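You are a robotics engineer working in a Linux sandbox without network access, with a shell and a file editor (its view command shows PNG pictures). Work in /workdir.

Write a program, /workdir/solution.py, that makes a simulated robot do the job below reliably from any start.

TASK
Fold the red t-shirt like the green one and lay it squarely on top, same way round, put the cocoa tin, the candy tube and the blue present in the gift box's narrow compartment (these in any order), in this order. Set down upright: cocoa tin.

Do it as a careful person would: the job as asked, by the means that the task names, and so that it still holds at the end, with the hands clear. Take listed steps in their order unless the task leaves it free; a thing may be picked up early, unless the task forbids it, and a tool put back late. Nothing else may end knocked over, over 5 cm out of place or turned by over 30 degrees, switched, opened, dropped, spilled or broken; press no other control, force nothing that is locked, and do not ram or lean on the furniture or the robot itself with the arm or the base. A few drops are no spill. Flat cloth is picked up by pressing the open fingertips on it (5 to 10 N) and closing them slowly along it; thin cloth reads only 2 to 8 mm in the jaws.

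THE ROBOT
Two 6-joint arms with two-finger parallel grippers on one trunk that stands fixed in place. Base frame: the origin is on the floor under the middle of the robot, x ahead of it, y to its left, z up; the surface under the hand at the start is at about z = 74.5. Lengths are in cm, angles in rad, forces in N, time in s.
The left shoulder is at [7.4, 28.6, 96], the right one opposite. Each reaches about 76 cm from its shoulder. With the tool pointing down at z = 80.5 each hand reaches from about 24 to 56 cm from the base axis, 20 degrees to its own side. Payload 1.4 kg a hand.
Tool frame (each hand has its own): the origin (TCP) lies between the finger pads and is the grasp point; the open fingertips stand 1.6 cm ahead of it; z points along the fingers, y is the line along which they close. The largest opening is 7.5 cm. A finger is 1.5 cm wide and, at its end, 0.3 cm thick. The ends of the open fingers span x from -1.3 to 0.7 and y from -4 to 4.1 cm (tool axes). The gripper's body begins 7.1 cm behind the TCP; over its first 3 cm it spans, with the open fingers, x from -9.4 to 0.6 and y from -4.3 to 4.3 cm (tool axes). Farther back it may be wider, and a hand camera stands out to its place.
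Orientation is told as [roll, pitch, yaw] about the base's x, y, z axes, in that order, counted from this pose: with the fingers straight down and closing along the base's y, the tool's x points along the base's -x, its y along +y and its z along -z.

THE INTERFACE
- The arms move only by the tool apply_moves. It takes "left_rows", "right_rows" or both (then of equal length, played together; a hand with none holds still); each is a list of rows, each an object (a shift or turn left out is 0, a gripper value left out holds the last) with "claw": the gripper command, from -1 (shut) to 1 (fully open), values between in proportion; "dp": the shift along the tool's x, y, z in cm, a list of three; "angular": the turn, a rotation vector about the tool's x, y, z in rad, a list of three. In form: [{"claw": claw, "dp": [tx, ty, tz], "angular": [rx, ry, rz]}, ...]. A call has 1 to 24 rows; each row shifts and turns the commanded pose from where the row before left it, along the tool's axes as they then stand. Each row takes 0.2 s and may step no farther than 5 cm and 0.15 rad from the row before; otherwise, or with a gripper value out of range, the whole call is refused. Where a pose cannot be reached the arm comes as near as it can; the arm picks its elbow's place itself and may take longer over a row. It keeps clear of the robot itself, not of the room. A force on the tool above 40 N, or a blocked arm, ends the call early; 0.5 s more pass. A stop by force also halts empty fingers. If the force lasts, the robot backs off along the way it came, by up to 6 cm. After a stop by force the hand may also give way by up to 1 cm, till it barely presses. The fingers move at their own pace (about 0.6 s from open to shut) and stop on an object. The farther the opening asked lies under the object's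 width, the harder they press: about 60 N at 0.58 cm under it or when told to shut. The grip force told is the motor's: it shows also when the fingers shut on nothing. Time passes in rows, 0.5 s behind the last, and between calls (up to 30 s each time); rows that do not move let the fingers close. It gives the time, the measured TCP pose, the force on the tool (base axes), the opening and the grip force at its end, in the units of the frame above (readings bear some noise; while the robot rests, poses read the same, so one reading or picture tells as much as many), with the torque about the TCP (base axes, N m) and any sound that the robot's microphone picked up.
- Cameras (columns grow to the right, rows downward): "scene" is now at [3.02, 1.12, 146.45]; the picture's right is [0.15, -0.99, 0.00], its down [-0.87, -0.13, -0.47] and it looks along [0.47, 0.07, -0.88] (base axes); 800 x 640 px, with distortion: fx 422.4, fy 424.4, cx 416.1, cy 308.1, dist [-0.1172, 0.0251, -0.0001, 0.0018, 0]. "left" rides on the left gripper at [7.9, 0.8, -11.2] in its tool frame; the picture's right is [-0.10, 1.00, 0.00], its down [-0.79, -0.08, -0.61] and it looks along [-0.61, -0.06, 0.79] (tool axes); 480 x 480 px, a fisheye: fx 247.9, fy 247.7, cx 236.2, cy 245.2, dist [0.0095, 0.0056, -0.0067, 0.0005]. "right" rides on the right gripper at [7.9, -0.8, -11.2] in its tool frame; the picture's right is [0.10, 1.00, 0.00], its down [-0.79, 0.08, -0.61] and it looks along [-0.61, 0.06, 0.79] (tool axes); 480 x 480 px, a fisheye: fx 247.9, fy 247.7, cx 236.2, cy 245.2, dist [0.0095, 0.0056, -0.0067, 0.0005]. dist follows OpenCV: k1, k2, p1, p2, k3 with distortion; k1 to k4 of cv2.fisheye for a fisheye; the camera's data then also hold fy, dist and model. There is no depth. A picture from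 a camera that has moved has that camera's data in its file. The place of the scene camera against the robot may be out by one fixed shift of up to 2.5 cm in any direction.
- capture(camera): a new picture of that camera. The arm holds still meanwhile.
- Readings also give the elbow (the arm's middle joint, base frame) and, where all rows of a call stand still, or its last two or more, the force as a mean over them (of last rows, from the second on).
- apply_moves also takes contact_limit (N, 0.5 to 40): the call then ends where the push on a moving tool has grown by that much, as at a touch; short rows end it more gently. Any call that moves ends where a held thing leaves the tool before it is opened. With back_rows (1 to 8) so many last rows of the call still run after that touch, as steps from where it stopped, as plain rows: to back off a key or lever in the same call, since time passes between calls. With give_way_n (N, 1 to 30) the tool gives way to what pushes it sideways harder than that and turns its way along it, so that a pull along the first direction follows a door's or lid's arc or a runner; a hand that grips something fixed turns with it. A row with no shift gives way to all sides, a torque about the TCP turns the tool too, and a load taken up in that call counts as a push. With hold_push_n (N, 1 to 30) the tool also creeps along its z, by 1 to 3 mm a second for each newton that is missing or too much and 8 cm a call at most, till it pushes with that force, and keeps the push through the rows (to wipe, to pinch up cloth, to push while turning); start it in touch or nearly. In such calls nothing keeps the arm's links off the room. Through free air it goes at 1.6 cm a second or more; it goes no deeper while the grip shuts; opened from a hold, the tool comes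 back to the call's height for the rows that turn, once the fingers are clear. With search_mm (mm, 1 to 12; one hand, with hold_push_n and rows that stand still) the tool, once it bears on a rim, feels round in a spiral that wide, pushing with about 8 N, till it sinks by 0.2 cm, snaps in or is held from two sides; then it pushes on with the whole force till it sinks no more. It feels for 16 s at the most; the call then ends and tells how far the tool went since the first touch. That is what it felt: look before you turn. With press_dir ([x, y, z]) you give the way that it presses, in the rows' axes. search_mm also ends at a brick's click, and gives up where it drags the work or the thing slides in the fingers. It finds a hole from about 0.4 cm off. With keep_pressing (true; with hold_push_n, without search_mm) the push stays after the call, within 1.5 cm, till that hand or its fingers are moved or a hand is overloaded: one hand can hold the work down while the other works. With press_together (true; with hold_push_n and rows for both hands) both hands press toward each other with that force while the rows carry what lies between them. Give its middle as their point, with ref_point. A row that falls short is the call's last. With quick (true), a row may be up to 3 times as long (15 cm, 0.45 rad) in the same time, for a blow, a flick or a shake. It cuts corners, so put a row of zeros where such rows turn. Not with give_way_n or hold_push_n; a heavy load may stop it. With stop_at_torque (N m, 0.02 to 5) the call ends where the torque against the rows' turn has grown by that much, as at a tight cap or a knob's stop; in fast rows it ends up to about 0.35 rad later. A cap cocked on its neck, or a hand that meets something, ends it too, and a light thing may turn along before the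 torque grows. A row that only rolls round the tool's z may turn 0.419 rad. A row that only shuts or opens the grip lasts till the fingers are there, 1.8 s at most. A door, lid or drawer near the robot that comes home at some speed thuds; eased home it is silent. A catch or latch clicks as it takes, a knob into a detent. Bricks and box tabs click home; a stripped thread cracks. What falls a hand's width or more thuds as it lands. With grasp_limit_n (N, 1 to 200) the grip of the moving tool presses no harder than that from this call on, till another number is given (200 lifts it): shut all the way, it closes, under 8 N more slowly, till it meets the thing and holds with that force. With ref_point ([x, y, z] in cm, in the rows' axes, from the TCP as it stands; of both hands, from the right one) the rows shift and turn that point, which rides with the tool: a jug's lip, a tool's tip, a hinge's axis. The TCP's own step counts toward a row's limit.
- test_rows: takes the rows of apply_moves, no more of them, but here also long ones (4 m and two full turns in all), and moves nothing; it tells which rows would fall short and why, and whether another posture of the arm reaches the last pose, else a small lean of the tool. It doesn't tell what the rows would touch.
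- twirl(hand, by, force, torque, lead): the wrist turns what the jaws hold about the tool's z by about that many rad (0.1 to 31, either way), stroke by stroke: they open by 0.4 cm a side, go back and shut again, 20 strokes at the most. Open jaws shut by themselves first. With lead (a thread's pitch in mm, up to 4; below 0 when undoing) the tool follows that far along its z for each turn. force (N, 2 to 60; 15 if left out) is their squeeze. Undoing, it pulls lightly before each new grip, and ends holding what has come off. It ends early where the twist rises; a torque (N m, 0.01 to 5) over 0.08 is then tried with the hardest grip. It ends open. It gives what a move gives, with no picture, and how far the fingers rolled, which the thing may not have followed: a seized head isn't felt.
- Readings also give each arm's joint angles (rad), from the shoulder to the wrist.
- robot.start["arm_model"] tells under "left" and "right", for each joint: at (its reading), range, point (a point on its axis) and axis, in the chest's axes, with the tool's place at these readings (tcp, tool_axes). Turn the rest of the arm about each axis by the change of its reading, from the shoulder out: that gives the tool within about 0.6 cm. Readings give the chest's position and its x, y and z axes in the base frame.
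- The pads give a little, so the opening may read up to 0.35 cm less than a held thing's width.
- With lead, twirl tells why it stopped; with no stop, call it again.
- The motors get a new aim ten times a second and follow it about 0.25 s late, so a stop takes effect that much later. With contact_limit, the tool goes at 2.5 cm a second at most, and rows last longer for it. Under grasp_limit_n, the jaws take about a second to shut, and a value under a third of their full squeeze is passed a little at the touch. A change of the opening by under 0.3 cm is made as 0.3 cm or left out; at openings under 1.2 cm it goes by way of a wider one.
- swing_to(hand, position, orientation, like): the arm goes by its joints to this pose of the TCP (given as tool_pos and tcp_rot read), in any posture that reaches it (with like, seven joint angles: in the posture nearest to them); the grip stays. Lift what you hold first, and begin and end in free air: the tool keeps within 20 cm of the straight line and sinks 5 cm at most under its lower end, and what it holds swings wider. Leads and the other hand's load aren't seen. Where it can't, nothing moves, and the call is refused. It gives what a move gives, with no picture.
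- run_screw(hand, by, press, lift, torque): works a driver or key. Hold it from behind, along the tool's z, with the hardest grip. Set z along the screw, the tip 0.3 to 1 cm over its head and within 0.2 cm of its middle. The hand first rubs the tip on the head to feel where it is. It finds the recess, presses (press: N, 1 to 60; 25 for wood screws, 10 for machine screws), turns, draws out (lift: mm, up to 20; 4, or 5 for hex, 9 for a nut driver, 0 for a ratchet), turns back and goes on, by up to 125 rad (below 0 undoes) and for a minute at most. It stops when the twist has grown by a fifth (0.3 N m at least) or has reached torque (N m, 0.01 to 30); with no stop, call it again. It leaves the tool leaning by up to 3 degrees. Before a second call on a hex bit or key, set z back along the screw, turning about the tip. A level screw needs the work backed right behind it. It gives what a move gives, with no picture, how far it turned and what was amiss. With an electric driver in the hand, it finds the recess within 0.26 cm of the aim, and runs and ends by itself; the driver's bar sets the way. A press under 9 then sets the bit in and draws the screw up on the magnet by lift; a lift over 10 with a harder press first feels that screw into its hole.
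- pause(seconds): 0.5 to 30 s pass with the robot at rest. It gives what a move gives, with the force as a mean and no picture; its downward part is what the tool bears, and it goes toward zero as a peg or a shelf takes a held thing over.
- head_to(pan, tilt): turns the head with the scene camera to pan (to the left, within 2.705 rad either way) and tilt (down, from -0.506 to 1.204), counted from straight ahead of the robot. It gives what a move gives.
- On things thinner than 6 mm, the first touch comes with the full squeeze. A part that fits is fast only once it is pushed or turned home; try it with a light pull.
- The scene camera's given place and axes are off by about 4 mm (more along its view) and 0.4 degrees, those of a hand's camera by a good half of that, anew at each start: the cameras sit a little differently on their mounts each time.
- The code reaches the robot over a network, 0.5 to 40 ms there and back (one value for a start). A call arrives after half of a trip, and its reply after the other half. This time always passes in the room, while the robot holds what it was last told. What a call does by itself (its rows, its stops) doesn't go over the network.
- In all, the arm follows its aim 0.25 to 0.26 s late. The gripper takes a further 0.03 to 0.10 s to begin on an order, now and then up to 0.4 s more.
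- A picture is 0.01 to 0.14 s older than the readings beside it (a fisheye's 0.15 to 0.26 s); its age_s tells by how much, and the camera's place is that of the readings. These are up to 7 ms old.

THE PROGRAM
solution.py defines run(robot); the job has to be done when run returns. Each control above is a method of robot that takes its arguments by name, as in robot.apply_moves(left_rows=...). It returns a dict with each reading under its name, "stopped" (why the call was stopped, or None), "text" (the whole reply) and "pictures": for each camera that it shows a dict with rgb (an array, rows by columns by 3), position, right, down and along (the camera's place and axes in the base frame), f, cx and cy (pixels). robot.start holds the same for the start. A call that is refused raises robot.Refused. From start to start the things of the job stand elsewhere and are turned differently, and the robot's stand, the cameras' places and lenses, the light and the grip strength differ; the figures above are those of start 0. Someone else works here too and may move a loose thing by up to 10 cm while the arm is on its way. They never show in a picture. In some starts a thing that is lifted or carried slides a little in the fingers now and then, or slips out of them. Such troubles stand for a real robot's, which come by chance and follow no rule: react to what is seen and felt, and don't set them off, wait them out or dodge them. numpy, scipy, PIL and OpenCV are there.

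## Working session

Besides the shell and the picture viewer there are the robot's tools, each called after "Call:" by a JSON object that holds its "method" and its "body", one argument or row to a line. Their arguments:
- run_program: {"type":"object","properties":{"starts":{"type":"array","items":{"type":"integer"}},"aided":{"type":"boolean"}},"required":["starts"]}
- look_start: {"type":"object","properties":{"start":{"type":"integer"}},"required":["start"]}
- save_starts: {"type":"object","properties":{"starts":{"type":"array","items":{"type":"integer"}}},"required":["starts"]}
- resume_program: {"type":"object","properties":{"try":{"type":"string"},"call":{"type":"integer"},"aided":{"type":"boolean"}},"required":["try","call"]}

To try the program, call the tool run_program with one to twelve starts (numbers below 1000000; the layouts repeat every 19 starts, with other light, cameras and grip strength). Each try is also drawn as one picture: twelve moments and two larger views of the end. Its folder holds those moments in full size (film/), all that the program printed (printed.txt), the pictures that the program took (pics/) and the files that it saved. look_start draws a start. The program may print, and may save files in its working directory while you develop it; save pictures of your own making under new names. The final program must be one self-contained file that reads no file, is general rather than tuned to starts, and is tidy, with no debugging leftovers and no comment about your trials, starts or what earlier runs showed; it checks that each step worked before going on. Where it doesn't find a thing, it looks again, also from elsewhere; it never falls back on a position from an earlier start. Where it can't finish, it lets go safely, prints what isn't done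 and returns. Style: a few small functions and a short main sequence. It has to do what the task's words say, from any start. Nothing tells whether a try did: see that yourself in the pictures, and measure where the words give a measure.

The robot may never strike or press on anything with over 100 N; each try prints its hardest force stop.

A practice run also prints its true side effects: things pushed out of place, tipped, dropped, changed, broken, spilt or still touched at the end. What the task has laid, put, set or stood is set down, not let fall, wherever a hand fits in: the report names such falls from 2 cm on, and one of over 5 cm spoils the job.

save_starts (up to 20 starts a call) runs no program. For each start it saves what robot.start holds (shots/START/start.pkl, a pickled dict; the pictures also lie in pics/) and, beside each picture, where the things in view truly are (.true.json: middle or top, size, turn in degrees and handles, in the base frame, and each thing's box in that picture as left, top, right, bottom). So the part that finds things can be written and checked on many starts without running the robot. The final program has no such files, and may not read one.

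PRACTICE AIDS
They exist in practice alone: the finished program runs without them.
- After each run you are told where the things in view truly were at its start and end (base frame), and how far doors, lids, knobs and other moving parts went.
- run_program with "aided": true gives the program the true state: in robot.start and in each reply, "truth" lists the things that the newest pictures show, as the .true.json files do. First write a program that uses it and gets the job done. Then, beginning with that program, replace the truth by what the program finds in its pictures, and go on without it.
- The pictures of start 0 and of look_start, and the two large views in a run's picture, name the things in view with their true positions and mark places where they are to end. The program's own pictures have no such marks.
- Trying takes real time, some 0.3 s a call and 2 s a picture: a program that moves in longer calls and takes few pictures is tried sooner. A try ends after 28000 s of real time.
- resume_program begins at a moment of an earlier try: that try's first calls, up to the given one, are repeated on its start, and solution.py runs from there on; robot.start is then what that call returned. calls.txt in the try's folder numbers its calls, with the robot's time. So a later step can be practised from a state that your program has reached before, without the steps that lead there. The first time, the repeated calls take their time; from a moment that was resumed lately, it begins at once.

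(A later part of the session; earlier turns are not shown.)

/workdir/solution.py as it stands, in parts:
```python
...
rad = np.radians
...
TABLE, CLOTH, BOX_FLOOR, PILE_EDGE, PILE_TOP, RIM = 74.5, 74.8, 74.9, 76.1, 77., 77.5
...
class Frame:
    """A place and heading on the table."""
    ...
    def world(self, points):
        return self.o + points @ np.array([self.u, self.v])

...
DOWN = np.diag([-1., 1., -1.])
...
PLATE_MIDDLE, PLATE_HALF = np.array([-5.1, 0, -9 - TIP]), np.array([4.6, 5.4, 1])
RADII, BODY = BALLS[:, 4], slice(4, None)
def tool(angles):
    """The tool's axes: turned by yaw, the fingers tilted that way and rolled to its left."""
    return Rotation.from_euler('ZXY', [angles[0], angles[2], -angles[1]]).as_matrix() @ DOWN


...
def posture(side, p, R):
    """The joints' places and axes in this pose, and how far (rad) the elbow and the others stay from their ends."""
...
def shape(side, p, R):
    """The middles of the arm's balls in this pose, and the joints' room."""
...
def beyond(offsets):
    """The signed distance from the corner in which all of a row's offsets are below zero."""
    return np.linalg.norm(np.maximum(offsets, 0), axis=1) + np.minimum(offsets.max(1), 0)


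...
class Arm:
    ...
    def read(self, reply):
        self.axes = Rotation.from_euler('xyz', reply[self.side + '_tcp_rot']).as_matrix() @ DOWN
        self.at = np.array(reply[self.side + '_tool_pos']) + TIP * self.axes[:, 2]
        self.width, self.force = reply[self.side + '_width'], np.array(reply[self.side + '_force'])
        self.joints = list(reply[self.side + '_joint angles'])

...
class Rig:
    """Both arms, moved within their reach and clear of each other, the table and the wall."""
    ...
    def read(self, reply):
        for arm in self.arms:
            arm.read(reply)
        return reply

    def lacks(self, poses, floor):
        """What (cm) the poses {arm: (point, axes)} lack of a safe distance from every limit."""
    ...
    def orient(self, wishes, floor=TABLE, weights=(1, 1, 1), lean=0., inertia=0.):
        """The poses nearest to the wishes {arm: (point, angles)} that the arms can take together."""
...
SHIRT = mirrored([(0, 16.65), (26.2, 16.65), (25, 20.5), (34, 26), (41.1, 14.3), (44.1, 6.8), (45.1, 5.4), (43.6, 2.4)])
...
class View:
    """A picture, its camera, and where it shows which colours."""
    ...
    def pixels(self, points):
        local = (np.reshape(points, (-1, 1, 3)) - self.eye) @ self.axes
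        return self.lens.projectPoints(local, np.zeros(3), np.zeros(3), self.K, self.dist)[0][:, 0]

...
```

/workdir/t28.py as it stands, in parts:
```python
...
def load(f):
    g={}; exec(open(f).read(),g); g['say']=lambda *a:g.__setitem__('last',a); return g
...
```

View /workdir/v/m.png

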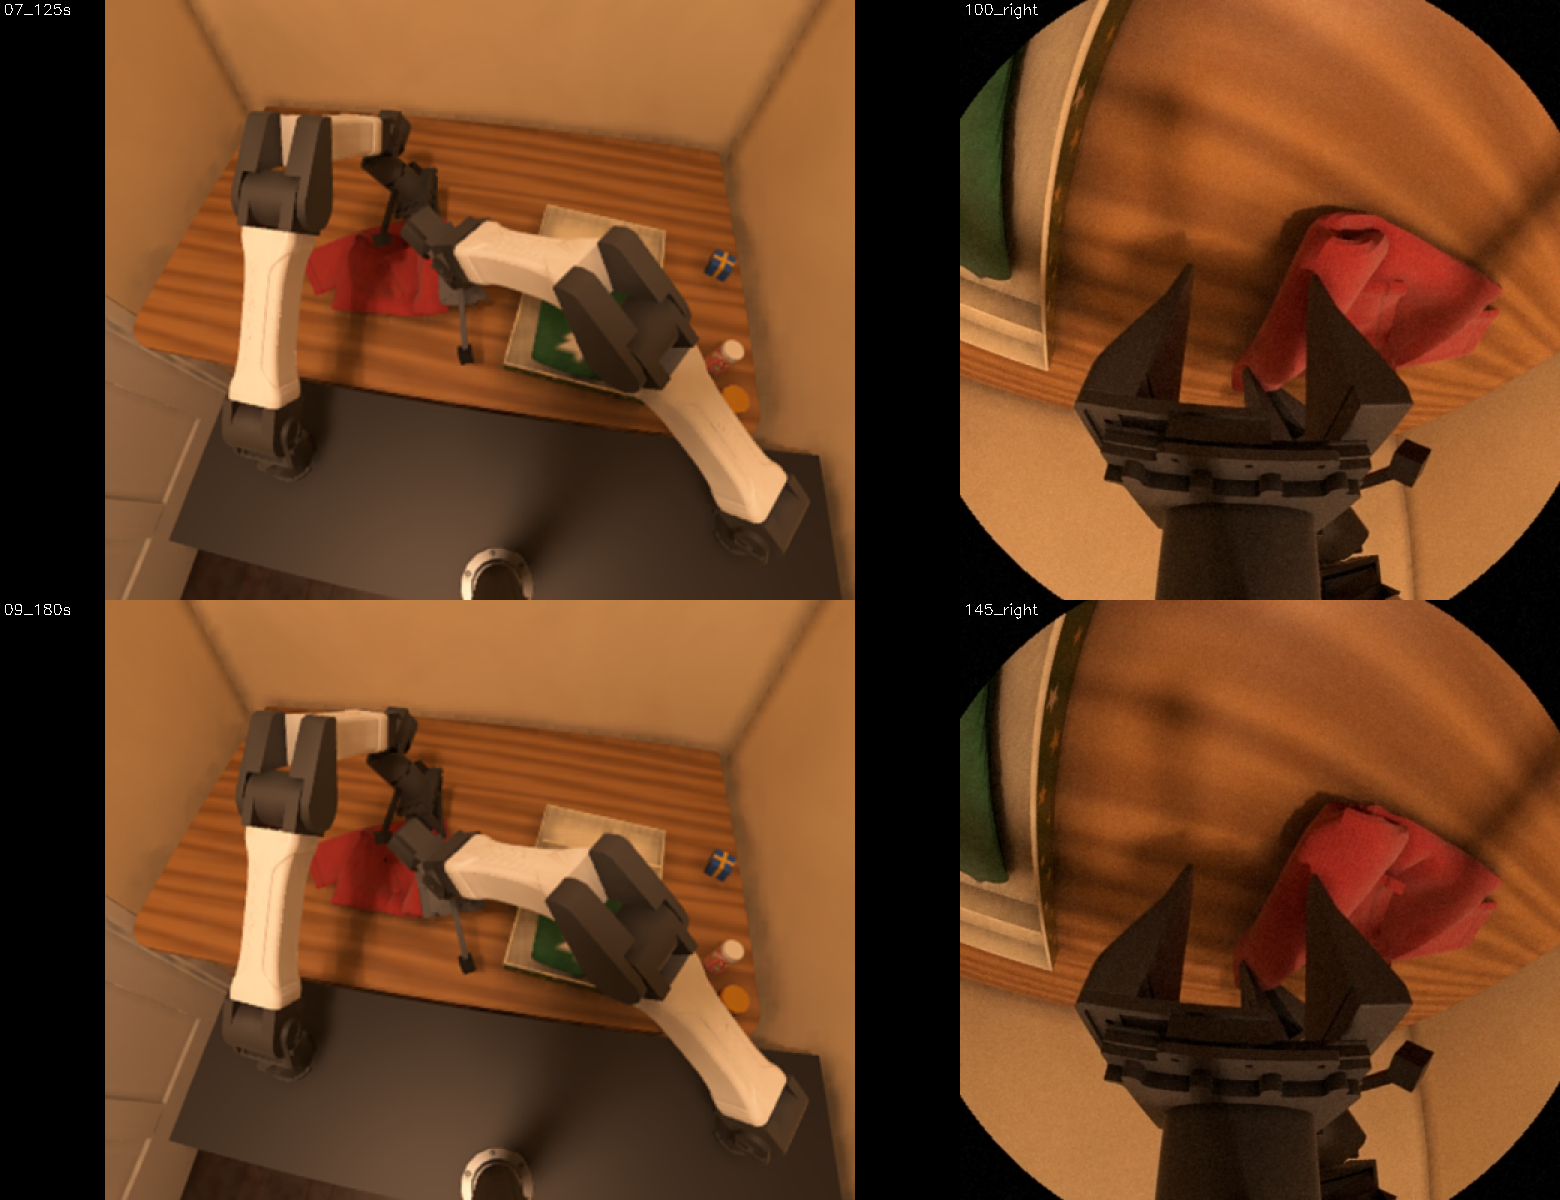

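```bash
cd /workdir; for d in runs/034_*; do echo -n "${d: -2}: "; grep -E '^fix (left|right)' $d/log.txt | head -4 | sed 's/fix //; s/  */ /g' | tr '\n' '|'; grep -m1 -A1 '^down' $d/log.txt | head -1 | sed 's/.*| r//' | cut -c1-62; done; cat > t29.py <<'E'
import sys,json,glob
from PIL import Image
exec(open('solution.py').read())
def pic(f):
    d=json.load(open(f[:-4]+'.json')); d['rgb']=np.array(Image.open(f).convert('RGB')); return d
ims=[]
for f,F in (('runs/034_start30/pics/014_right.png',Frame((24.8,35.8),rad(-4.7))),('runs/034_start30/pics/011_left.png',Frame((24.8,35.8),rad(-4.7)))):
    p=pic(f); v=View(p); im=cv2.resize(p['rgb'],None,fx=1.6,fy=1.6)
    P=F.world(SHIRT); t=np.linspace(0,1,30)[:,None]; P=np.vstack([a+(b-a)*t for a,b in zip(P,np.roll(P,-1,0))])
    for x,y in v.pixels(np.c_[P,np.full(len(P),CLOTH)])*1.6: cv2.circle(im,(int(x),int(y)),1,(0,255,255),-1)
    ims.append(im); print(v.eye)
Image.fromarray(np.hstack(ims)).save('v/m.png')
E
ls runs/034_start30/pics | head -14 | tr '\n' ' '; python3 t29.py
```

```text
24: left [0.2 1.1 0.2] [ 1. -4. 2.] 1.0 209|right [ 0.4 -0.8 -0. ] [-0. 0. -2.] 0.99 264|left [1.2 1.3 0.1] [-0. -3. -4.] 0.86 351|right [-1.9 -1.3 -0.4] [-1. -1. -3.] 0.88 394| [28.3 11.3 75. ] d[-1.  -1.3 -3.4] a[97.  2. -3.] F[-2. -4.  
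26: left [-1.3 0.2 -0. ] [ 0. 0. -3.] 1.0 357|right [-0.5 -0.8 -0. ] [-0. -1. 3.] 1.0 256|left [-0.9 0.3 -0. ] [ 0. -3. -9.] 0.85 334|right [-1.9 -0.3 -0.3] [ 0. -2. -3.] 0.87 217| [27.8 18.7 75.2] d[-0.8 -2.3 -4.3] a[85. 14. -4.] F[-3. -5. 1
28: left [0.3 1. 0.2] [ 1. -3. 2.] 1.0 208|right [ 0.5 -1.3 -0.1] [-1. -0. -0.] 0.93 270|left [-0.4 1.7 0. ] [-2. -3. 0.] 0.84 358|right [-1.5 -1.2 -1.1] [-3. -0. -1.] 0.88 363| [30.8 14.6 75.1] d[-1.1 -1.4 -3.7] a[99.  8. -4.] F[-0. -1.  
30: left [ 0.8 0.1 -0. ] [ 0. -0. -3.] 1.0 390|right [ 1.7 -3.8 -0.2] [-1. 0. -2.] 1.0 238|left [-0.9 2.4 0.1] [-4. 0. -8.] 0.84 310|right [-2.6 -3.9 -0.9] [ 1. 0. -0.] 0.94 366| [22.8 26.  76.2] d[-1.  -3.7 -6.2] a[87. 28.  7.] F[-2. -5. 1
31: left [ 0.4 -1.3 -0.1] [-0. 2. -1.] 1.0 326|right [ 0.6 -1.4 -0.1] [-1. -1. 1.] 1.0 289|left [-1.8 0.7 -0.2] [-3. -1. -8.] 0.86 331|right [-3.2 -0.4 -0.4] [-2. 1. -5.] 0.88 394| [33.4 24.  75.4] d[-1.9 -3.7 -6.6] a[85. 30. -5.] F[-3. -7. 1
33: left [-0.2 -0.4 -0. ] [-0. 2. -3.] 1.0 340|right [ 1. -2.7 -0.2] [-1. -0. -0.] 1.0 258|left [-1. 0.9 -0.3] [ -1. -1. -11.] 0.86 320|right [-3.4 -2.6 -0.7] [ 1. -0. -5.] 0.9 367| [29.1 22.2 75.6] d[-1.4 -2.5 -5.4] a[87. 22. -4.] F[-2. -7. 1
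35: left [0.1 1.1 0. ] [ 0. -1. 2.] 1.0 385|right [0.1 0.5 0. ] [ 0. -0. 2.] 1.0 279|left [ 0.9 0.5 -0.1] [-1. -3. -4.] 0.86 355|right [-1.6 -0.9 0.1] [-1. -2. -4.] 0.88 395| [31.8  4.7 74.7] d[-0.9 -1.2 -2.9] a[95.  1. -3.] F[-1. -2. 1
37: left [-0.9 0.8 0. ] [ 0. -0. 1.] 1.0 388|right [-0.4 -0.5 -0.1] [-0. 0. 0.] 0.96 253|left [-0.5 0.6 0.1] [-0. -3. -5.] 0.86 339|right [-2.5 -1.5 -0.4] [-2. 0. -4.] 0.88 360| [31.7 11.3 74.8] d[-0.4 -1.2 -2.9] a[83.  3. -3.] F[-0.  2.  
38: left [ 1.4 -0.2 -0. ] [-0. 1. 0.] 1.0 357|right [ 1.5 -2.1 -0.1] [-1. 0. -1.] 1.0 262|left [-0.4 1.2 -0.2] [-3. -1. -7.] 0.85 331|right [-3.3 -1.4 -0.5] [-0. 1. -6.] 0.87 203| [25.4 20.9 75.2] d[-1.2 -2.4 -4.4] a[89. 16. -4.] F[ 0. -0. 1
41: left [ 1. -0.2 -0. ] [-0. 1. 2.] 1.0 353|right [ 0.1 -1.3 -0.1] [-1. 3. -5.] 1.0 255|left [-0.5 1.9 -0.4] [-2. -0. -1.] 0.85 348|right [-2.4 -0. -0.7] [-1. 2. -5.] 0.86 382| [34.3 21.  75.4] d[-1.9 -3.3 -5.4] a[96. 26. -6.] F[-3. -4. 1
44: left [-0.9 -0.8 -0. ] [-0. 3. -2.] 1.0 340|right [-1.2 -0.2 -0. ] [-0. 0. 2.] 0.99 263|left [-1.5 0.9 -0.4] [-3. 1. -5.] 0.82 337|right [-1.8 0.4 -0.3] [ 0. -2. 1.] 0.89 210| [27.9 18.1 75. ] d[-0.7 -2.3 -4.1] a[82. 13. -3.] F[-0.  2. 1
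48: left [-0.3 2.3 0.1] [ 1. -1. -2.] 1.0 377|right [-0.7 0.7 0. ] [ 0. 1. -2.] 1.0 276|left [-0.3 0.7 -0.2] [-0. -3. -6.] 0.85 343|right [-2.8 -1.1 -0.4] [ 1. -1. -4.] 0.88 206| [27.7 16.2 75. ] d[-0.4 -2.2 -4.3] a[89. 10. -3.] F[-2. -4. 1
000_left.json 000_left.png 000_right.json 000_right.png 000_scene.json 000_scene.png 005_scene.json 005_scene.png 007_scene.json 007_scene.png 012_left.json 012_left.png 014_right.json 014_right.png [24.    9.48 88.99]Traceback (most recent call last):
  File "/workdir/t29.py", line 8, in <module>
    p=pic(f); v=View(p); im=cv2.resize(p['rgb'],None,fx=1.6,fy=1.6)
  File "/workdir/t29.py", line 5, in pic
    d=json.load(open(f[:-4]+'.json')); d['rgb']=np.array(Image.open(f).convert('RGB')); return d
                ~~~~^^^^^^^^^^^^^^^^
FileNotFoundError: [Errno 2] No such file or directory: 'runs/034_start30/pics/011_left.json'
```

View /workdir/v/m.png

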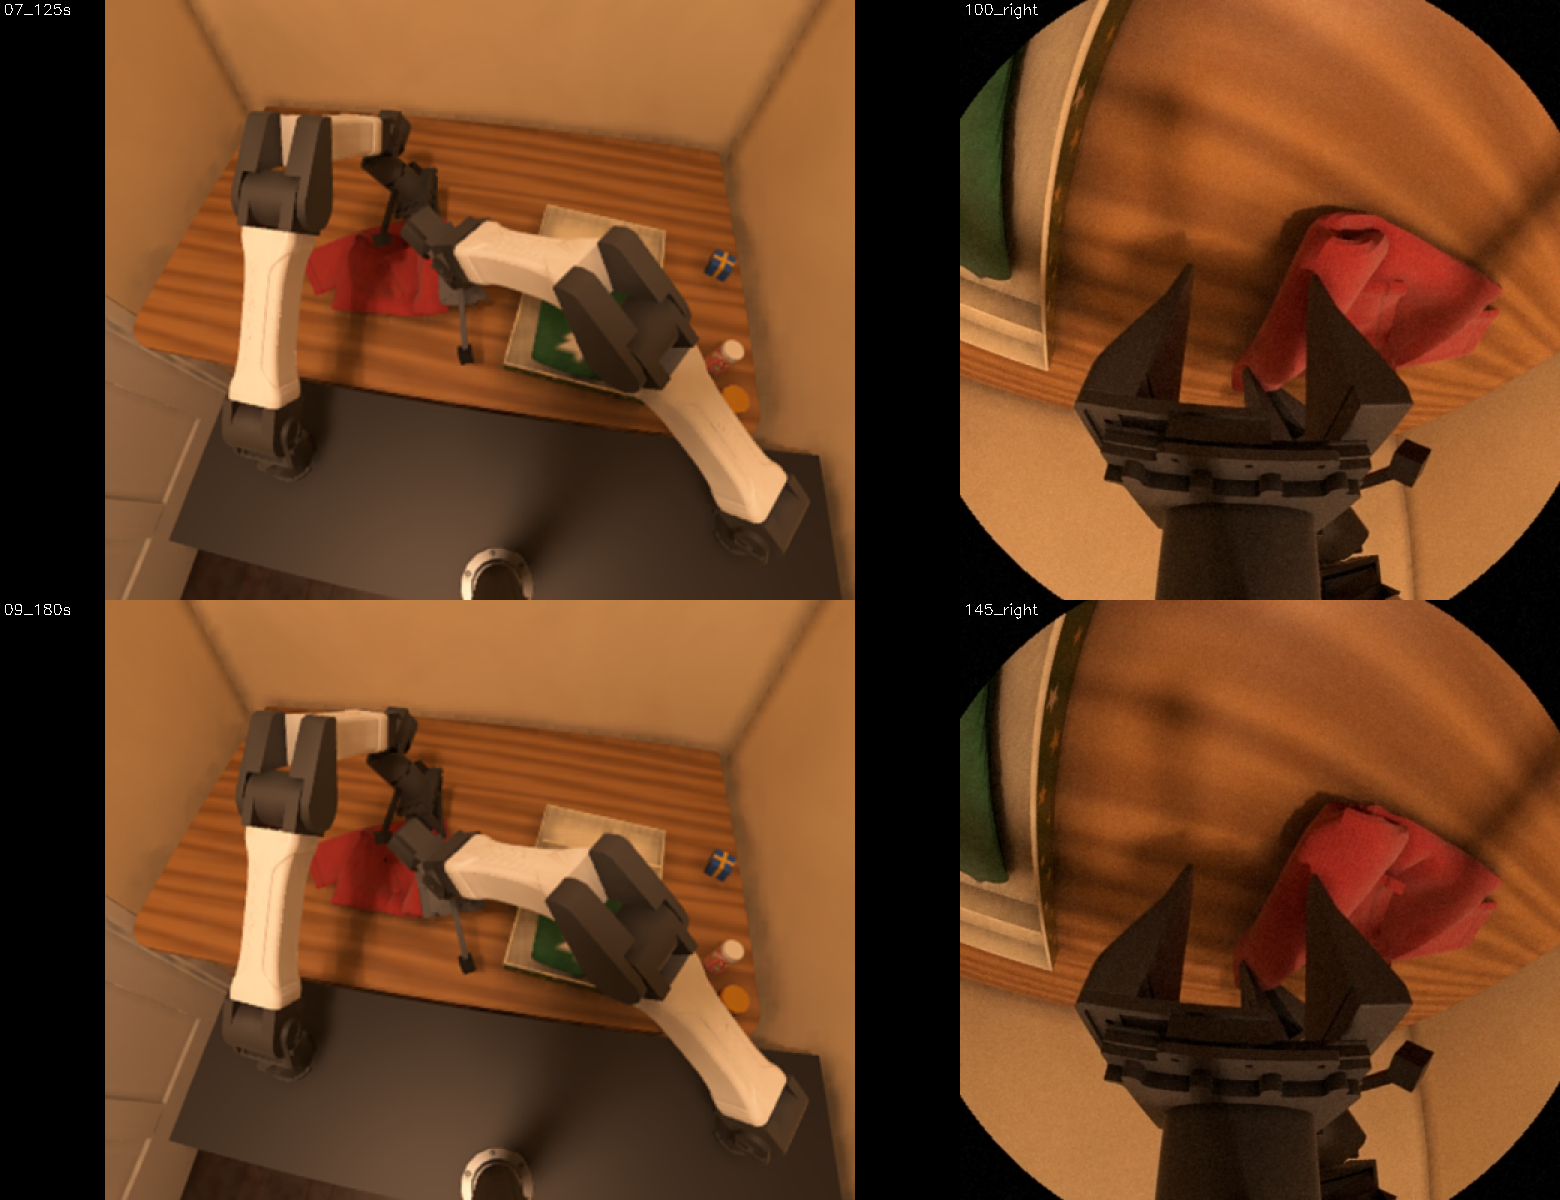

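```bash
cd /workdir; for d in runs/034_*; do echo -n "${d: -2}: "; grep -E '^(drag|aim|upper)' $d/log.txt | tr '\n' ' '; grep -A1 -m1 '^expect' $d/log.txt | tr '\n' ' '; echo; grep -A5 -m1 '^corner' $d/log.txt | sed 's/t=[0-9]* r//; s/array//; s/  */ /g' | grep -v LAPSE | tr '\n' ' ' | cut -c1-250; echo; done
```

```text
24: aim (7.7 27.0 0°) upper (8.3 22.9 7°) drag 8.0 expect (8.7 17.0 4°) place (8.9 17.2 6°) 1.0 
corner 20.9 -3.4 down [32.1 16.7 75.6] d[-2.2 -3.5 -5.8] a[17. 18. 15.] F[-2. -4. 15.] w 5.54  off [([-0.2, 0.5])] shut [32. 18.6 75.4] d[-2.4 -2.9 -5.5] a[18. 18. 20.] F[-0. -3. 12.] w 0.76  off [([ 0. , -0.3])]  widths [0.72] 

26: aim (7.7 25.0 0°) upper (9.2 23.7 2°) drag 7.3 expect (12.1 15.7 5°) place (11.0 18.9 4°) 0.99 
corner 21.9 -5.7 down [36. 15.9 75.2] d[-1.1 -2.7 -4.5] a[15. 20. 7.] F[-0. 1. 14.] w 5.52  off [([0.3, 0.7])] shut [36.5 18.3 75.2] d[-1.8 -2.5 -4.4] a[16. 23. 13.] F[-0. -0. 11.] w 0.67  off [([1. , 0.3])]  widths [0.67] 

28: aim (7.7 31.6 0°) upper (8.7 29.8 3°) drag 8.8 expect (11.8 20.9 5°) place (11.7 20.2 7°) 1.0 
corner 20.4 -2.5 down [34.4 22.7 76.6] d[-1.9 -2.8 -6.5] a[13. 29. 20.] F[-5. -7. 14.] w 5.52  off [([-0.3, 2. ])] RETRY t=109 l [49.3 20.9 77.4] d[-0.1 -0.3 -0.4] a[ 5. 0. -33.] F[1. 0. 0.] w 0.67 | r [34.7 22.3 76.4] d[0. 0. 0.] a[13. 28. 17.] F[0.

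30: aim (7.7 31.6 0°) upper (9.6 29.3 5°) drag 9.0 expect (13.3 20.8 4°) place (14.5 17.8 9°) 1.0 
corner 19.9 -1.6 down [36.7 16.6 76.1] d[-2.2 2.5 -6.2] a[11. 30. 11.] F[ -8. -15. 27.] w 5.62  off [([-0.1, -3.2])] shut [37.2 15.6 75.5] d[-3. 6.2 -5.6] a[11. 28. 4.] F[ -6. -20. 31.] w 0.00  off [([ 0.8, -7. ])] 

31: aim (11.1 25.0 0°) upper (13.6 23.0 3°) drag 6.1 expect (15.7 14.2 9°) place (15.0 16.1 10°) 1.0 
corner 21.4 -7.1 down [40.2 13.9 75.7] d[-2.1 -3. -4.8] a[19. 23. 13.] F[-2. -2. 10.] w 5.76  off [([0.4, 0.6])] shut [39.9 15. 75.7] d[-2.3 -1.6 -4.8] a[18. 23. 16.] F[-3. -6. 10.] w 0.80  off [([ 0.6, -1. ])]  widths [0.8] 

33: aim (7.7 29.1 0°) upper (10.1 26.5 6°) drag 9.0 expect (15.8 12.0 16°) place (14.8 13.7 17°) 1.0 
corner 22.7 -5.3 down [40.3 16.6 76.1] d[-1.8 -3.7 -6.7] a[27. 23. 15.] F[-5. -3. 15.] w 5.74  off [([-0.1, 0.4])] shut [40.1 18.2 76. ] d[-2.4 -2.9 -6.7] a[26. 23. 18.] F[-3. -8. 14.] w 0.82  off [([ 0.6, -0.7])]  widths [0.82] 

35: aim (7.7 23.0 0°) upper (8.2 20.2 5°) drag 7.2 expect (9.3 17.3 2°) place (9.0 16.3 4°) 1.0 
corner 20.7 -6.3 down [32.4 11.8 75.3] d[-1.7 -2.8 -3.5] a[14. 19. 10.] F[-2. -3. 9.] w 5.50  off [([-0.1, 0.1])] shut [32.2 13.2 75.3] d[-1.7 -1.6 -3.5] a[15. 18. 13.] F[-3. -6. 9.] w 0.66  off [([-0.1, -1.2])]  widths [0.62] 

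37: aim (8.5 21.9 0°) upper (10.1 19.8 4°) drag 4.5 expect (11.9 14.8 8°) place (11.1 17.6 7°) 0.99 
corner 21.8 -5.7 down [35.8 15.3 75.4] d[-1.5 -3.4 -5.1] a[18. 21. 8.] F[-1. 0. 12.] w 5.49  off [([0.1, 0.3])] shut [35.8 17.3 75.5] d[-1.8 -2.8 -5.2] a[18. 24. 13.] F[-0. -1. 13.] w 0.64  off [([ 0.3, -0.4])]  widths [0.64] 

38: aim (7.7 27.4 0°) upper (9.8 23.5 7°) drag 7.1 expect (16.0 11.9 15°) place (14.7 13.5 15°) 1.0 
corner 21.3 -2.9 down [38.7 17.3 76.2] d[-3.2 -3.1 -6.6] a[23. 26. 18.] F[-1. -4. 16.] w 5.49  off [([0.4, 0.2])] shut [38.5 19.2 76. ] d[-3.7 -2.5 -6.4] a[22. 27. 20.] F[ 1. -5. 12.] w 0.48  off [([ 0.9, -0.6])]  widths [0.46] 

41: aim (8.2 32.4 0°) upper (9.8 29.0 4°) drag 9.0 expect (13.5 22.3 2°) place (13.2 21.1 4°) 1.0 
corner 20.6 -5.2 down [36.4 17.9 75.9] d[-2.2 -2.2 -3.7] a[13. 23. 11.] F[-3. -5. 6.] w 5.48  off [([-0.1, 0.1])] shut [36. 19.3 75.7] d[-2. -1. -3.6] a[12. 23. 12.] F[-2. -6. 7.] w 0.70  off [([-0.2, -1.3])]  widths [0.7] 

44: aim (7.7 28.4 0°) upper (9.4 27.3 1°) drag 9.0 expect (8.9 18.6 1°) place (8.6 17.3 4°) 1.0 
corner 21.4 -6.6 down [33.1 12.8 75.2] d[-1.7 -2.9 -4.1] a[14. 22. 10.] F[-2. -3. 12.] w 5.50  off [([0.4, 0.4])] shut [32.8 14.2 75.2] d[-1.5 -1.7 -4.1] a[14. 21. 13.] F[-2. -6. 12.] w 0.77  off [([ 0.2, -1. ])]  widths [0.74] 

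48: aim (7.7 31.8 0°) upper (9.4 28.9 5°) drag 9.0 expect (9.5 24.5 1°) place (9.5 21.9 6°) 1.0 
corner 20.6 -7.4 down [33. 17.2 75.3] d[-1.1 -2.3 -3.7] a[16. 20. 6.] F[ 0. 0. 11.] w 5.50  off [([-0.1, 0.2])] shut [33.1 19.4 75.2] d[-1.5 -1.9 -3.6] a[17. 23. 12.] F[ 1. 0. 10.] w 0.74  off [([ 0.4, -0.3])]  widths [0.71] 
```

```bash
cd /workdir; cat > t30.py <<'E'
exec(open('solution.py').read())
class S: pass
rig=Rig.__new__(Rig); rig.wall=-45; rig.spare=np.array([.3,.12])
L,R=S(),S(); L.side,R.side='left','right'; rig.L,rig.R=rig.arms=L,R
names=['plate','reach','plat','foot','floor','wall']
for Lp,La,p,a,d in (((49.3,20.9,77.4),(5,0,-33),(34.4,22.7,76.6),(13,29,20),(-1.9,-2.8,-6.5)),((51.1,19.2,77.5),(7,0,-33),(36.7,16.6,76.1),(11,30,11),(-2.2,2.5,-6.2)),
   ((51.1,19.2,77.5),(7,0,-33),(36.2,21.3,77.6),(17,36,28),(-1.5,-5.6,-8.2)),((50.7,18.8,77.9),(4,0,-31),(35.9,21,76.7),(21,42,10),(-1.5,-3.2,-6.1))):
    L.p,L.R=np.array(Lp),tool(rad(La)); R.p,R.R=np.array(p),tool(rad(a))
    sl,sr=shape('left',L.p,L.R)[0],shape('right',R.p,R.R)[0]
    gaps=np.linalg.norm(sl[:,None]-sr,axis=-1)-RADII-RADII[:,None]; i,j=np.unravel_index(gaps.argmin(),gaps.shape)
    plate=beyond(np.abs((sl-R.p)@R.R-PLATE_MIDDLE)-PLATE_HALF)-RADII
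    print('room at',posture('right',R.p,R.R)[2].round(2),'gap %.1f'%gaps.min(),i,j,'plate %.1f'%plate.min(),plate.argmin(),'cam',sr[10].round(1), 'low',(sr[:,2]-RADII)[4:].min().round(1))
    q=R.p+d
    print('   command at that attitude',posture('right',q,R.R)[2].round(2))
E
python3 t30.py
```

```text
room at [0.69 1.17] gap 3.3 10 6 plate 2.6 10 cam [20.1 16.7 83.8] low 82.4
   command at that attitude [0.95 1.17]
room at [0.82 1.16] gap 4.9 10 6 plate 4.3 10 cam [21.8 12.3 83.3] low 81.9
   command at that attitude [0.74 1.19]
room at [1.01 1.22] gap 5.4 10 6 plate 4.7 10 cam [21.6 14.  82.6] low 81.2
   command at that attitude [1.31 1.12]
room at [0.85 1.38] gap 4.5 10 6 plate 3.8 10 cam [20.6 14.4 80.6] low 79.2
   command at that attitude [1.09 1.38]
```

```bash
cd /workdir; cat > t30.py <<'E'
exec(open('solution.py').read())
class S: pass
rig=Rig.__new__(Rig); rig.wall=-45; rig.spare=np.array([.3,.12])
L,R=S(),S(); L.side,R.side='left','right'; rig.L,rig.R=rig.arms=L,R
for o,yaw in (((49,18),5),((46,12),4),((53,17),10)):
  F=Frame(o,rad(yaw))
  for La,h in (((-3,0,-35),2.5),((-3,0,-45),2.5),((-3,-10,-35),2.5),((-3,-10,-45),2.5),((-12,-10,-40),2.5),((-3,0,-55),2.5),((-3,0,-35),5.5)):
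    p,a=rig.orient.__func__(type('X',(),dict(lacks=lambda s,q,f:(setattr(R,'p',np.array([30,-30,110.])),setattr(R,'R',DOWN),setattr(L,'p',None),setattr(L,'R',None),rig.lacks(q,f))[-1]))(),{L:(F(0,0,TABLE+h),rad(La)+[F.yaw,0,0])})[L]
    L.p,L.R=p,tool(a); s=''
    for d in (2,4,6,8):
        q,b=rig.orient({R:(F(-13.9,d,75.3),rad([10+yaw,20,5]))},weights=(1.5,1,4))[R]
        s+=' | %s %.1f'%(np.degrees(b-[F.yaw,0,0]).round().astype(int),rig.lacks({R:(q,tool(b))},TABLE).max())
    print(o,np.degrees(a-[F.yaw,0,0]).round().astype(int),h,s)
E
python3 t30.py
```

```text
(49, 18) [ -3   0 -35] 2.5  | [12 38  5] 0.0 | [12 40  5] 0.0 | [12 42  5] 0.0 | [15 44  5] 0.0
(49, 18) [ -3   0 -45] 2.5  | [ 9 28  6] 0.0 | [11 35  5] 0.0 | [12 38  5] 0.0 | [13 40  6] 0.0
(49, 18) [ -3 -10 -35] 2.5  | [ 0 16 10] 0.0 | [18 35  8] 0.0 | [26 38 11] 0.0 | [33 41 13] 0.0
(49, 18) [ -3 -10 -45] 2.5  | [11 16 11] 0.0 | [11 16 16] 0.0 | [25 38 10] 0.0 | [31 41 13] 0.0
(49, 18) [-10  -6 -40] 2.5  | [11 16 11] 0.0 | [34 21 15] 0.1 | [27 39 11] 0.0 | [34 47 11] 0.0
(49, 18) [ -3   0 -55] 2.5  | [10 21  5] 0.0 | [11 26  5] 0.0 | [12 31  6] 0.0 | [16 34  8] 0.0
(49, 18) [ -3   0 -35] 5.5  | [12 35  5] 0.0 | [12 38  5] 0.0 | [11 39  5] 0.0 | [13 41  6] 0.0
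(46, 12) [ -3   0 -35] 2.5  | [-7 15 12] 0.0 | [30 37  6] 0.0 | [33 41  6] 0.0 | [ 2 12 12] 4.3
(46, 12) [ -3   0 -45] 2.5  | [ 4 18  8] 0.0 | [-6 15 14] 0.1 | [30 35  6] 0.0 | [33 40  6] 0.0
(46, 12) [ -3 -10 -35] 2.5  | [18 24  5] 0.0 | [22 26  5] 0.0 | [26 29  6] 0.0 | [30 34  6] 0.0
(46, 12) [ -3 -10 -45] 2.5  | [10 19  5] 0.0 | [19 24  6] 0.0 | [23 26  6] 0.0 | [27 29  6] 0.0
(46, 12) [-12 -10 -40] 2.5  | [10 19  5] 0.0 | [20 26  8] 0.0 | [27 32  7] 0.0 | [29 34 12] 0.0
(46, 12) [ -3   0 -55] 2.5  | [10 19  5] 0.0 | [11 19  7] 0.0 | [23 27  7] 0.0 | [27 30  7] 0.0
(46, 12) [ -3   0 -35] 5.5  | [ 6 19 14] 0.0 | [29 34  5] 0.0 | [31 38  7] 0.0 | [10 19  5] 2.3
(53, 17) [ -3   0 -35] 2.5  | [-7 14 12] 0.0 | [12 40  5] 0.0 | [11 42  5] 0.0 | [10 44  5] 0.0
(53, 17) [ -3   0 -45] 2.5  | [ 4 20  7] 0.0 | [11 35  5] 0.0 | [12 38  5] 0.0 | [11 40  5] 0.0
(53, 17) [ -1  -6 -35] 2.5  | [-6 20 10] 0.0 | [12 35  5] 0.0 | [13 40  6] 0.0 | [15 45  7] 0.0
(53, 17) [ -1  -7 -45] 2.5  | [10 24  5] 0.0 | [11 31  5] 0.0 | [13 39  6] 0.0 | [15 45  6] 0.0
(53, 17) [ -7  -3 -40] 2.5  | [10 27  5] 0.0 | [-9 21 11] 0.0 | [13 40  6] 0.0 | [16 45  6] 0.0
(53, 17) [ -3   0 -55] 2.5  | [10 21  5] 0.0 | [10 25  5] 0.0 | [11 29  5] 0.0 | [11 34  6] 0.0
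(53, 17) [ -3   0 -35] 5.5  | [-2 23 11] 0.0 | [12 38  5] 0.0 | [11 39  5] 0.0 | [ 9 41  5] 0.0
```

```bash
cd /workdir; cat fin.py | head -30; python3 fin.py v/f.png 3 16 79.5 runs/034_start{33,44,31,48,41,24}; for s in 33 44 31 48 41 24; do grep -E "^laid|TRUE LAID|^pat" runs/034_start$s/log.txt | sed 's/corners.*neck/neck/; s/t=[0-9]*//' | cut -c1-160 | awk 'NR<=2{print} NR>2{printf "%s ", $0}' | sed 's/pat *r *//g; s/ a\[[^]]*\]//g; s/  */ /g; s/ w 2.[0-9]*//g; s/ w 1.[0-9]*//g'; echo; done
```

```text
# fin.py out cols scale z files : scene pictures seen from above round the true green shirt (camera calibrated on the box), with its true outline
# a run folder in place of a file means its last scene picture
import sys,re,pickle,json,glob,os
from tl import *
say=lambda *a:None
exec(open('p0_head.py').read()); exec(open('p2_see.py').read())
out,cols,s,z=sys.argv[1],int(sys.argv[2]),float(sys.argv[3]),float(sys.argv[4]); ims=[]; cal={}
for f in sys.argv[5:]:
    if os.path.isdir(f): f=sorted(glob.glob(f+'/pics/*scene.png'))[-1]
    d=f.split('/pics')[0]; n=int(d.split('start')[1])%19
    T={t['name']:t for t in json.load(open(f'shots/{n}/pics/000_scene.true.json'))['things']}
    G,B=(Frame(T[k]['centre'],rad(T[k]['yaw']+90)) for k in ('folded green t-shirt','flat gift box'))
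    if d not in cal:
        v=View(load(sorted(glob.glob(d+'/pics/*scene.png'))[1])); rays=v.rims()
        rays=thinned(rays[np.abs(off_rims(B.local(hit(v.eye,rays,RIM))))<2.5],400)
        cal[d]=robust_fit(lambda x:off_rims(B.local(hit(v.eye+x,rays,RIM))),[0,0,-1],[2,2,2])[0]
    c=load(f); c['position']=c['position']+cal[d]
    U,V=np.meshgrid(np.arange(16,-16,-1/s),np.arange(15,-15,-1/s),indexing='ij')
    P=G.world(np.stack([U,V],-1)); uv=project(c,np.dstack([P,U*0+z])).astype(np.float32)
    im=cv2.remap(c['rgb'],uv[...,0],uv[...,1],cv2.INTER_CUBIC)[:,:,::-1]; im=np.ascontiguousarray(np.clip(255*(im/255.)**.7*1.1,0,255).astype('uint8'))
    cv2.rectangle(im,(int((15-9.45)*s),int((16-11.45)*s)),(int((15+9.45)*s),int((16+11.45)*s)),(255,255,0),1)
    cv2.putText(im,d[5:8]+'_'+d[14:]+'/'+f.split('/')[-1][:3],(3,12),0,0.45,(255,255,255),1); ims.append(im)
rows=[np.hstack(ims[i:i+cols]) for i in range(0,len(ims),cols)]; w=max(r.shape[1] for r in rows)
cv2.imwrite(out,np.vstack([np.pad(r,((0,0),(0,w-r.shape[1]),(0,0))) for r in rows]))
laid l [53.1 -7. 80. ] d[ 1.4 1.1 -0.2] F[-4. -0. 1.] w 0.79 | r [41.4 -7.3 80.7] d[-1. -0.5 -1.1] F[ 2. -1. 1.] w 
TRUE LAID neck [ 9.4 -0.9] top 83.3
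[41.6 -6.2 78.3] d[-0.8 -0.3 -1.8] F[-2. -3. 6.] [48.7 -5.5 78.4] d[-1. -0.1 -2.4] F[-2. -1. 6.] [56.1 -4.4 78.2] d[-1.6 -0.4 -2.8] F[-4. -3. 5.] [ 57.2 -16.2 78.2] d[-1.3 -0.8 -2.4] F[ 3. 2. 10.] [ 50.3 -17.1 78.3] d[-1.3 -0.8 -2.1] F[-1. 0. 3.] [ 43.4 -18. 78.4] d[-1.2 -0.8 -1.7] F[-0. 1. 4.] 
laid l [42.7 -8.6 79.9] d[ 1.1 0.5 -2. ] F[-4. 2. 2.] w 0.65 | r [30. -8.7 80. ] d[-0.4 -0.2 -0.5] F[-0. -4. 1.] w 
TRUE LAID neck [10.2 -0.6] top 84.0
[30.8 -7.8 78.1] d[-0.6 -0.1 -1.1] F[-2. -2. 7.] [37.4 -8.1 78. ] d[-0.4 -0.2 -1.3] F[-1. -2. 3.] [44.2 -8.8 77.8] d[-0.3 -0.1 -1.4] F[-2. -3. 4.] [ 43.3 -20.8 77.7] d[-0.6 -0.4 -1. ] F[0. 1. 2.] [ 36.5 -20.1 78. ] d[-0.7 -0.6 -1. ] F[0. 1. 2.] [ 29.4 -19.8 77.7] d[-0.4 -0.5 -0.5] F[-1. -0. 4.] 
laid l [ 52.3 -13.9 81.2] d[ 1. 1.2 -2.5] F[-2. -0. 3.] w 0.64 | r [ 40. -14.9 80.4] d[-0.9 -0.9 -1.2] F[2. 0. 2.]
TRUE LAID neck [ 9.7 -1.8] top 83.8
[ 40.4 -13.7 78.3] d[-1.1 -0.5 -1.6] F[ 0. -1. 5.] [ 47.2 -12.3 78.3] d[-1.3 -0.5 -2. ] F[-0. -0. 4.] [ 53.8 -11.2 78. ] d[-1. -0.3 -2.2] F[-1. 0. 3.] [ 56.4 -23.2 78.1] d[-1.2 -0.4 -2.2] F[0. 0. 4.] [ 49.5 -24.7 78.1] d[-1.1 -0.2 -1.8] F[ 0. -0. 2.] [ 42.8 -26. 78.2] d[-1.2 -0.3 -1.4] F[1. 0. 3.] 
laid l [35. -3.2 79.4] d[ 0.5 0.7 -0.8] F[-2. -0. 1.] w 0.81 | r [22.3 -6.7 79.9] d[-0.3 -0.8 -0.2] F[ 0. -1. -1.] w 
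TRUE LAID neck [9.5 0.2] top 83.4
[23.3 -5.4 77.8] d[-0.3 -0.1 -0.6] F[-2. -2. 4.] [30.4 -5.2 77.9] d[-0.7 -0.2 -1. ] F[-2. -3. 6.] [37.1 -5.3 77.9] d[-0.6 -0. -1.3] F[-2. -2. 4.] [ 37. -17.3 77.8] d[-0.5 -0.4 -0.9] F[-0. -0. 3.] [ 30. -17.7 77.7] d[-0.3 -0.2 -0.5] F[-3. -1. 4.] [ 23.2 -17.7 77.8] d[-0.4 -0.3 -0.4] F[-2. 0. 5.] 
laid l [46.2 -3.8 80.5] d[ 0. 0.7 -1.2] F[ 2. -2. 1.] w 0.78 | r [33.1 -4. 80.2] d[-0. -0.2 -0.4] F[-2. -1. 0.] w 
TRUE LAID neck [ 9.4 -1.6] top 82.7
[34.2 -2.9 78.2] d[-0.7 -0.3 -1.5] F[-1. -2. 5.] [41.2 -3. 78.3] d[-0.8 -0.2 -2. ] F[-1. -2. 5.] [48.2 -3. 78. ] d[-1. -0.2 -2. ] F[-3. -4. 5.] [ 48.1 -15.2 78.2] d[-1.1 -0.5 -1.9] F[0. 1. 4.] [ 40.9 -14.9 78.2] d[-0.9 -0.9 -1.5] F[-0. 1. 4.] [ 34.2 -14.9 78.2] d[-1. -0.9 -1.1] F[-1. 0. 5.] 
laid l [ 47.1 -10.4 79.8] d[ 0.2 0.5 -1.9] F[0. 1. 2.] w 0.72 | r [34. -9. 80.] d[-0.1 0.2 -0.1] F[-2. -3. 1.] w 0.6
TRUE LAID neck [10.1 0.3] top 82.6
[35.6 -8. 78.2] d[-0.6 -0.2 -1.4] F[-2. -3. 7.] [42.4 -9.2 78.1] d[-0.8 -0.2 -1.6] F[-3. -3. 6.] [ 49.5 -10.1 78.2] d[-1.1 -0.4 -2.1] F[-2. -2. 4.] [ 46.9 -22.3 77.9] d[-0.9 -0.5 -1.4] F[ 0. -1. 4.] [ 40.2 -20.8 78. ] d[-1. -0.8 -1.1] F[1. 0. 4.] [ 33.4 -19.6 78. ] d[-0.9 -0.9 -0.9] F[-0. 2. 3.] 
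```

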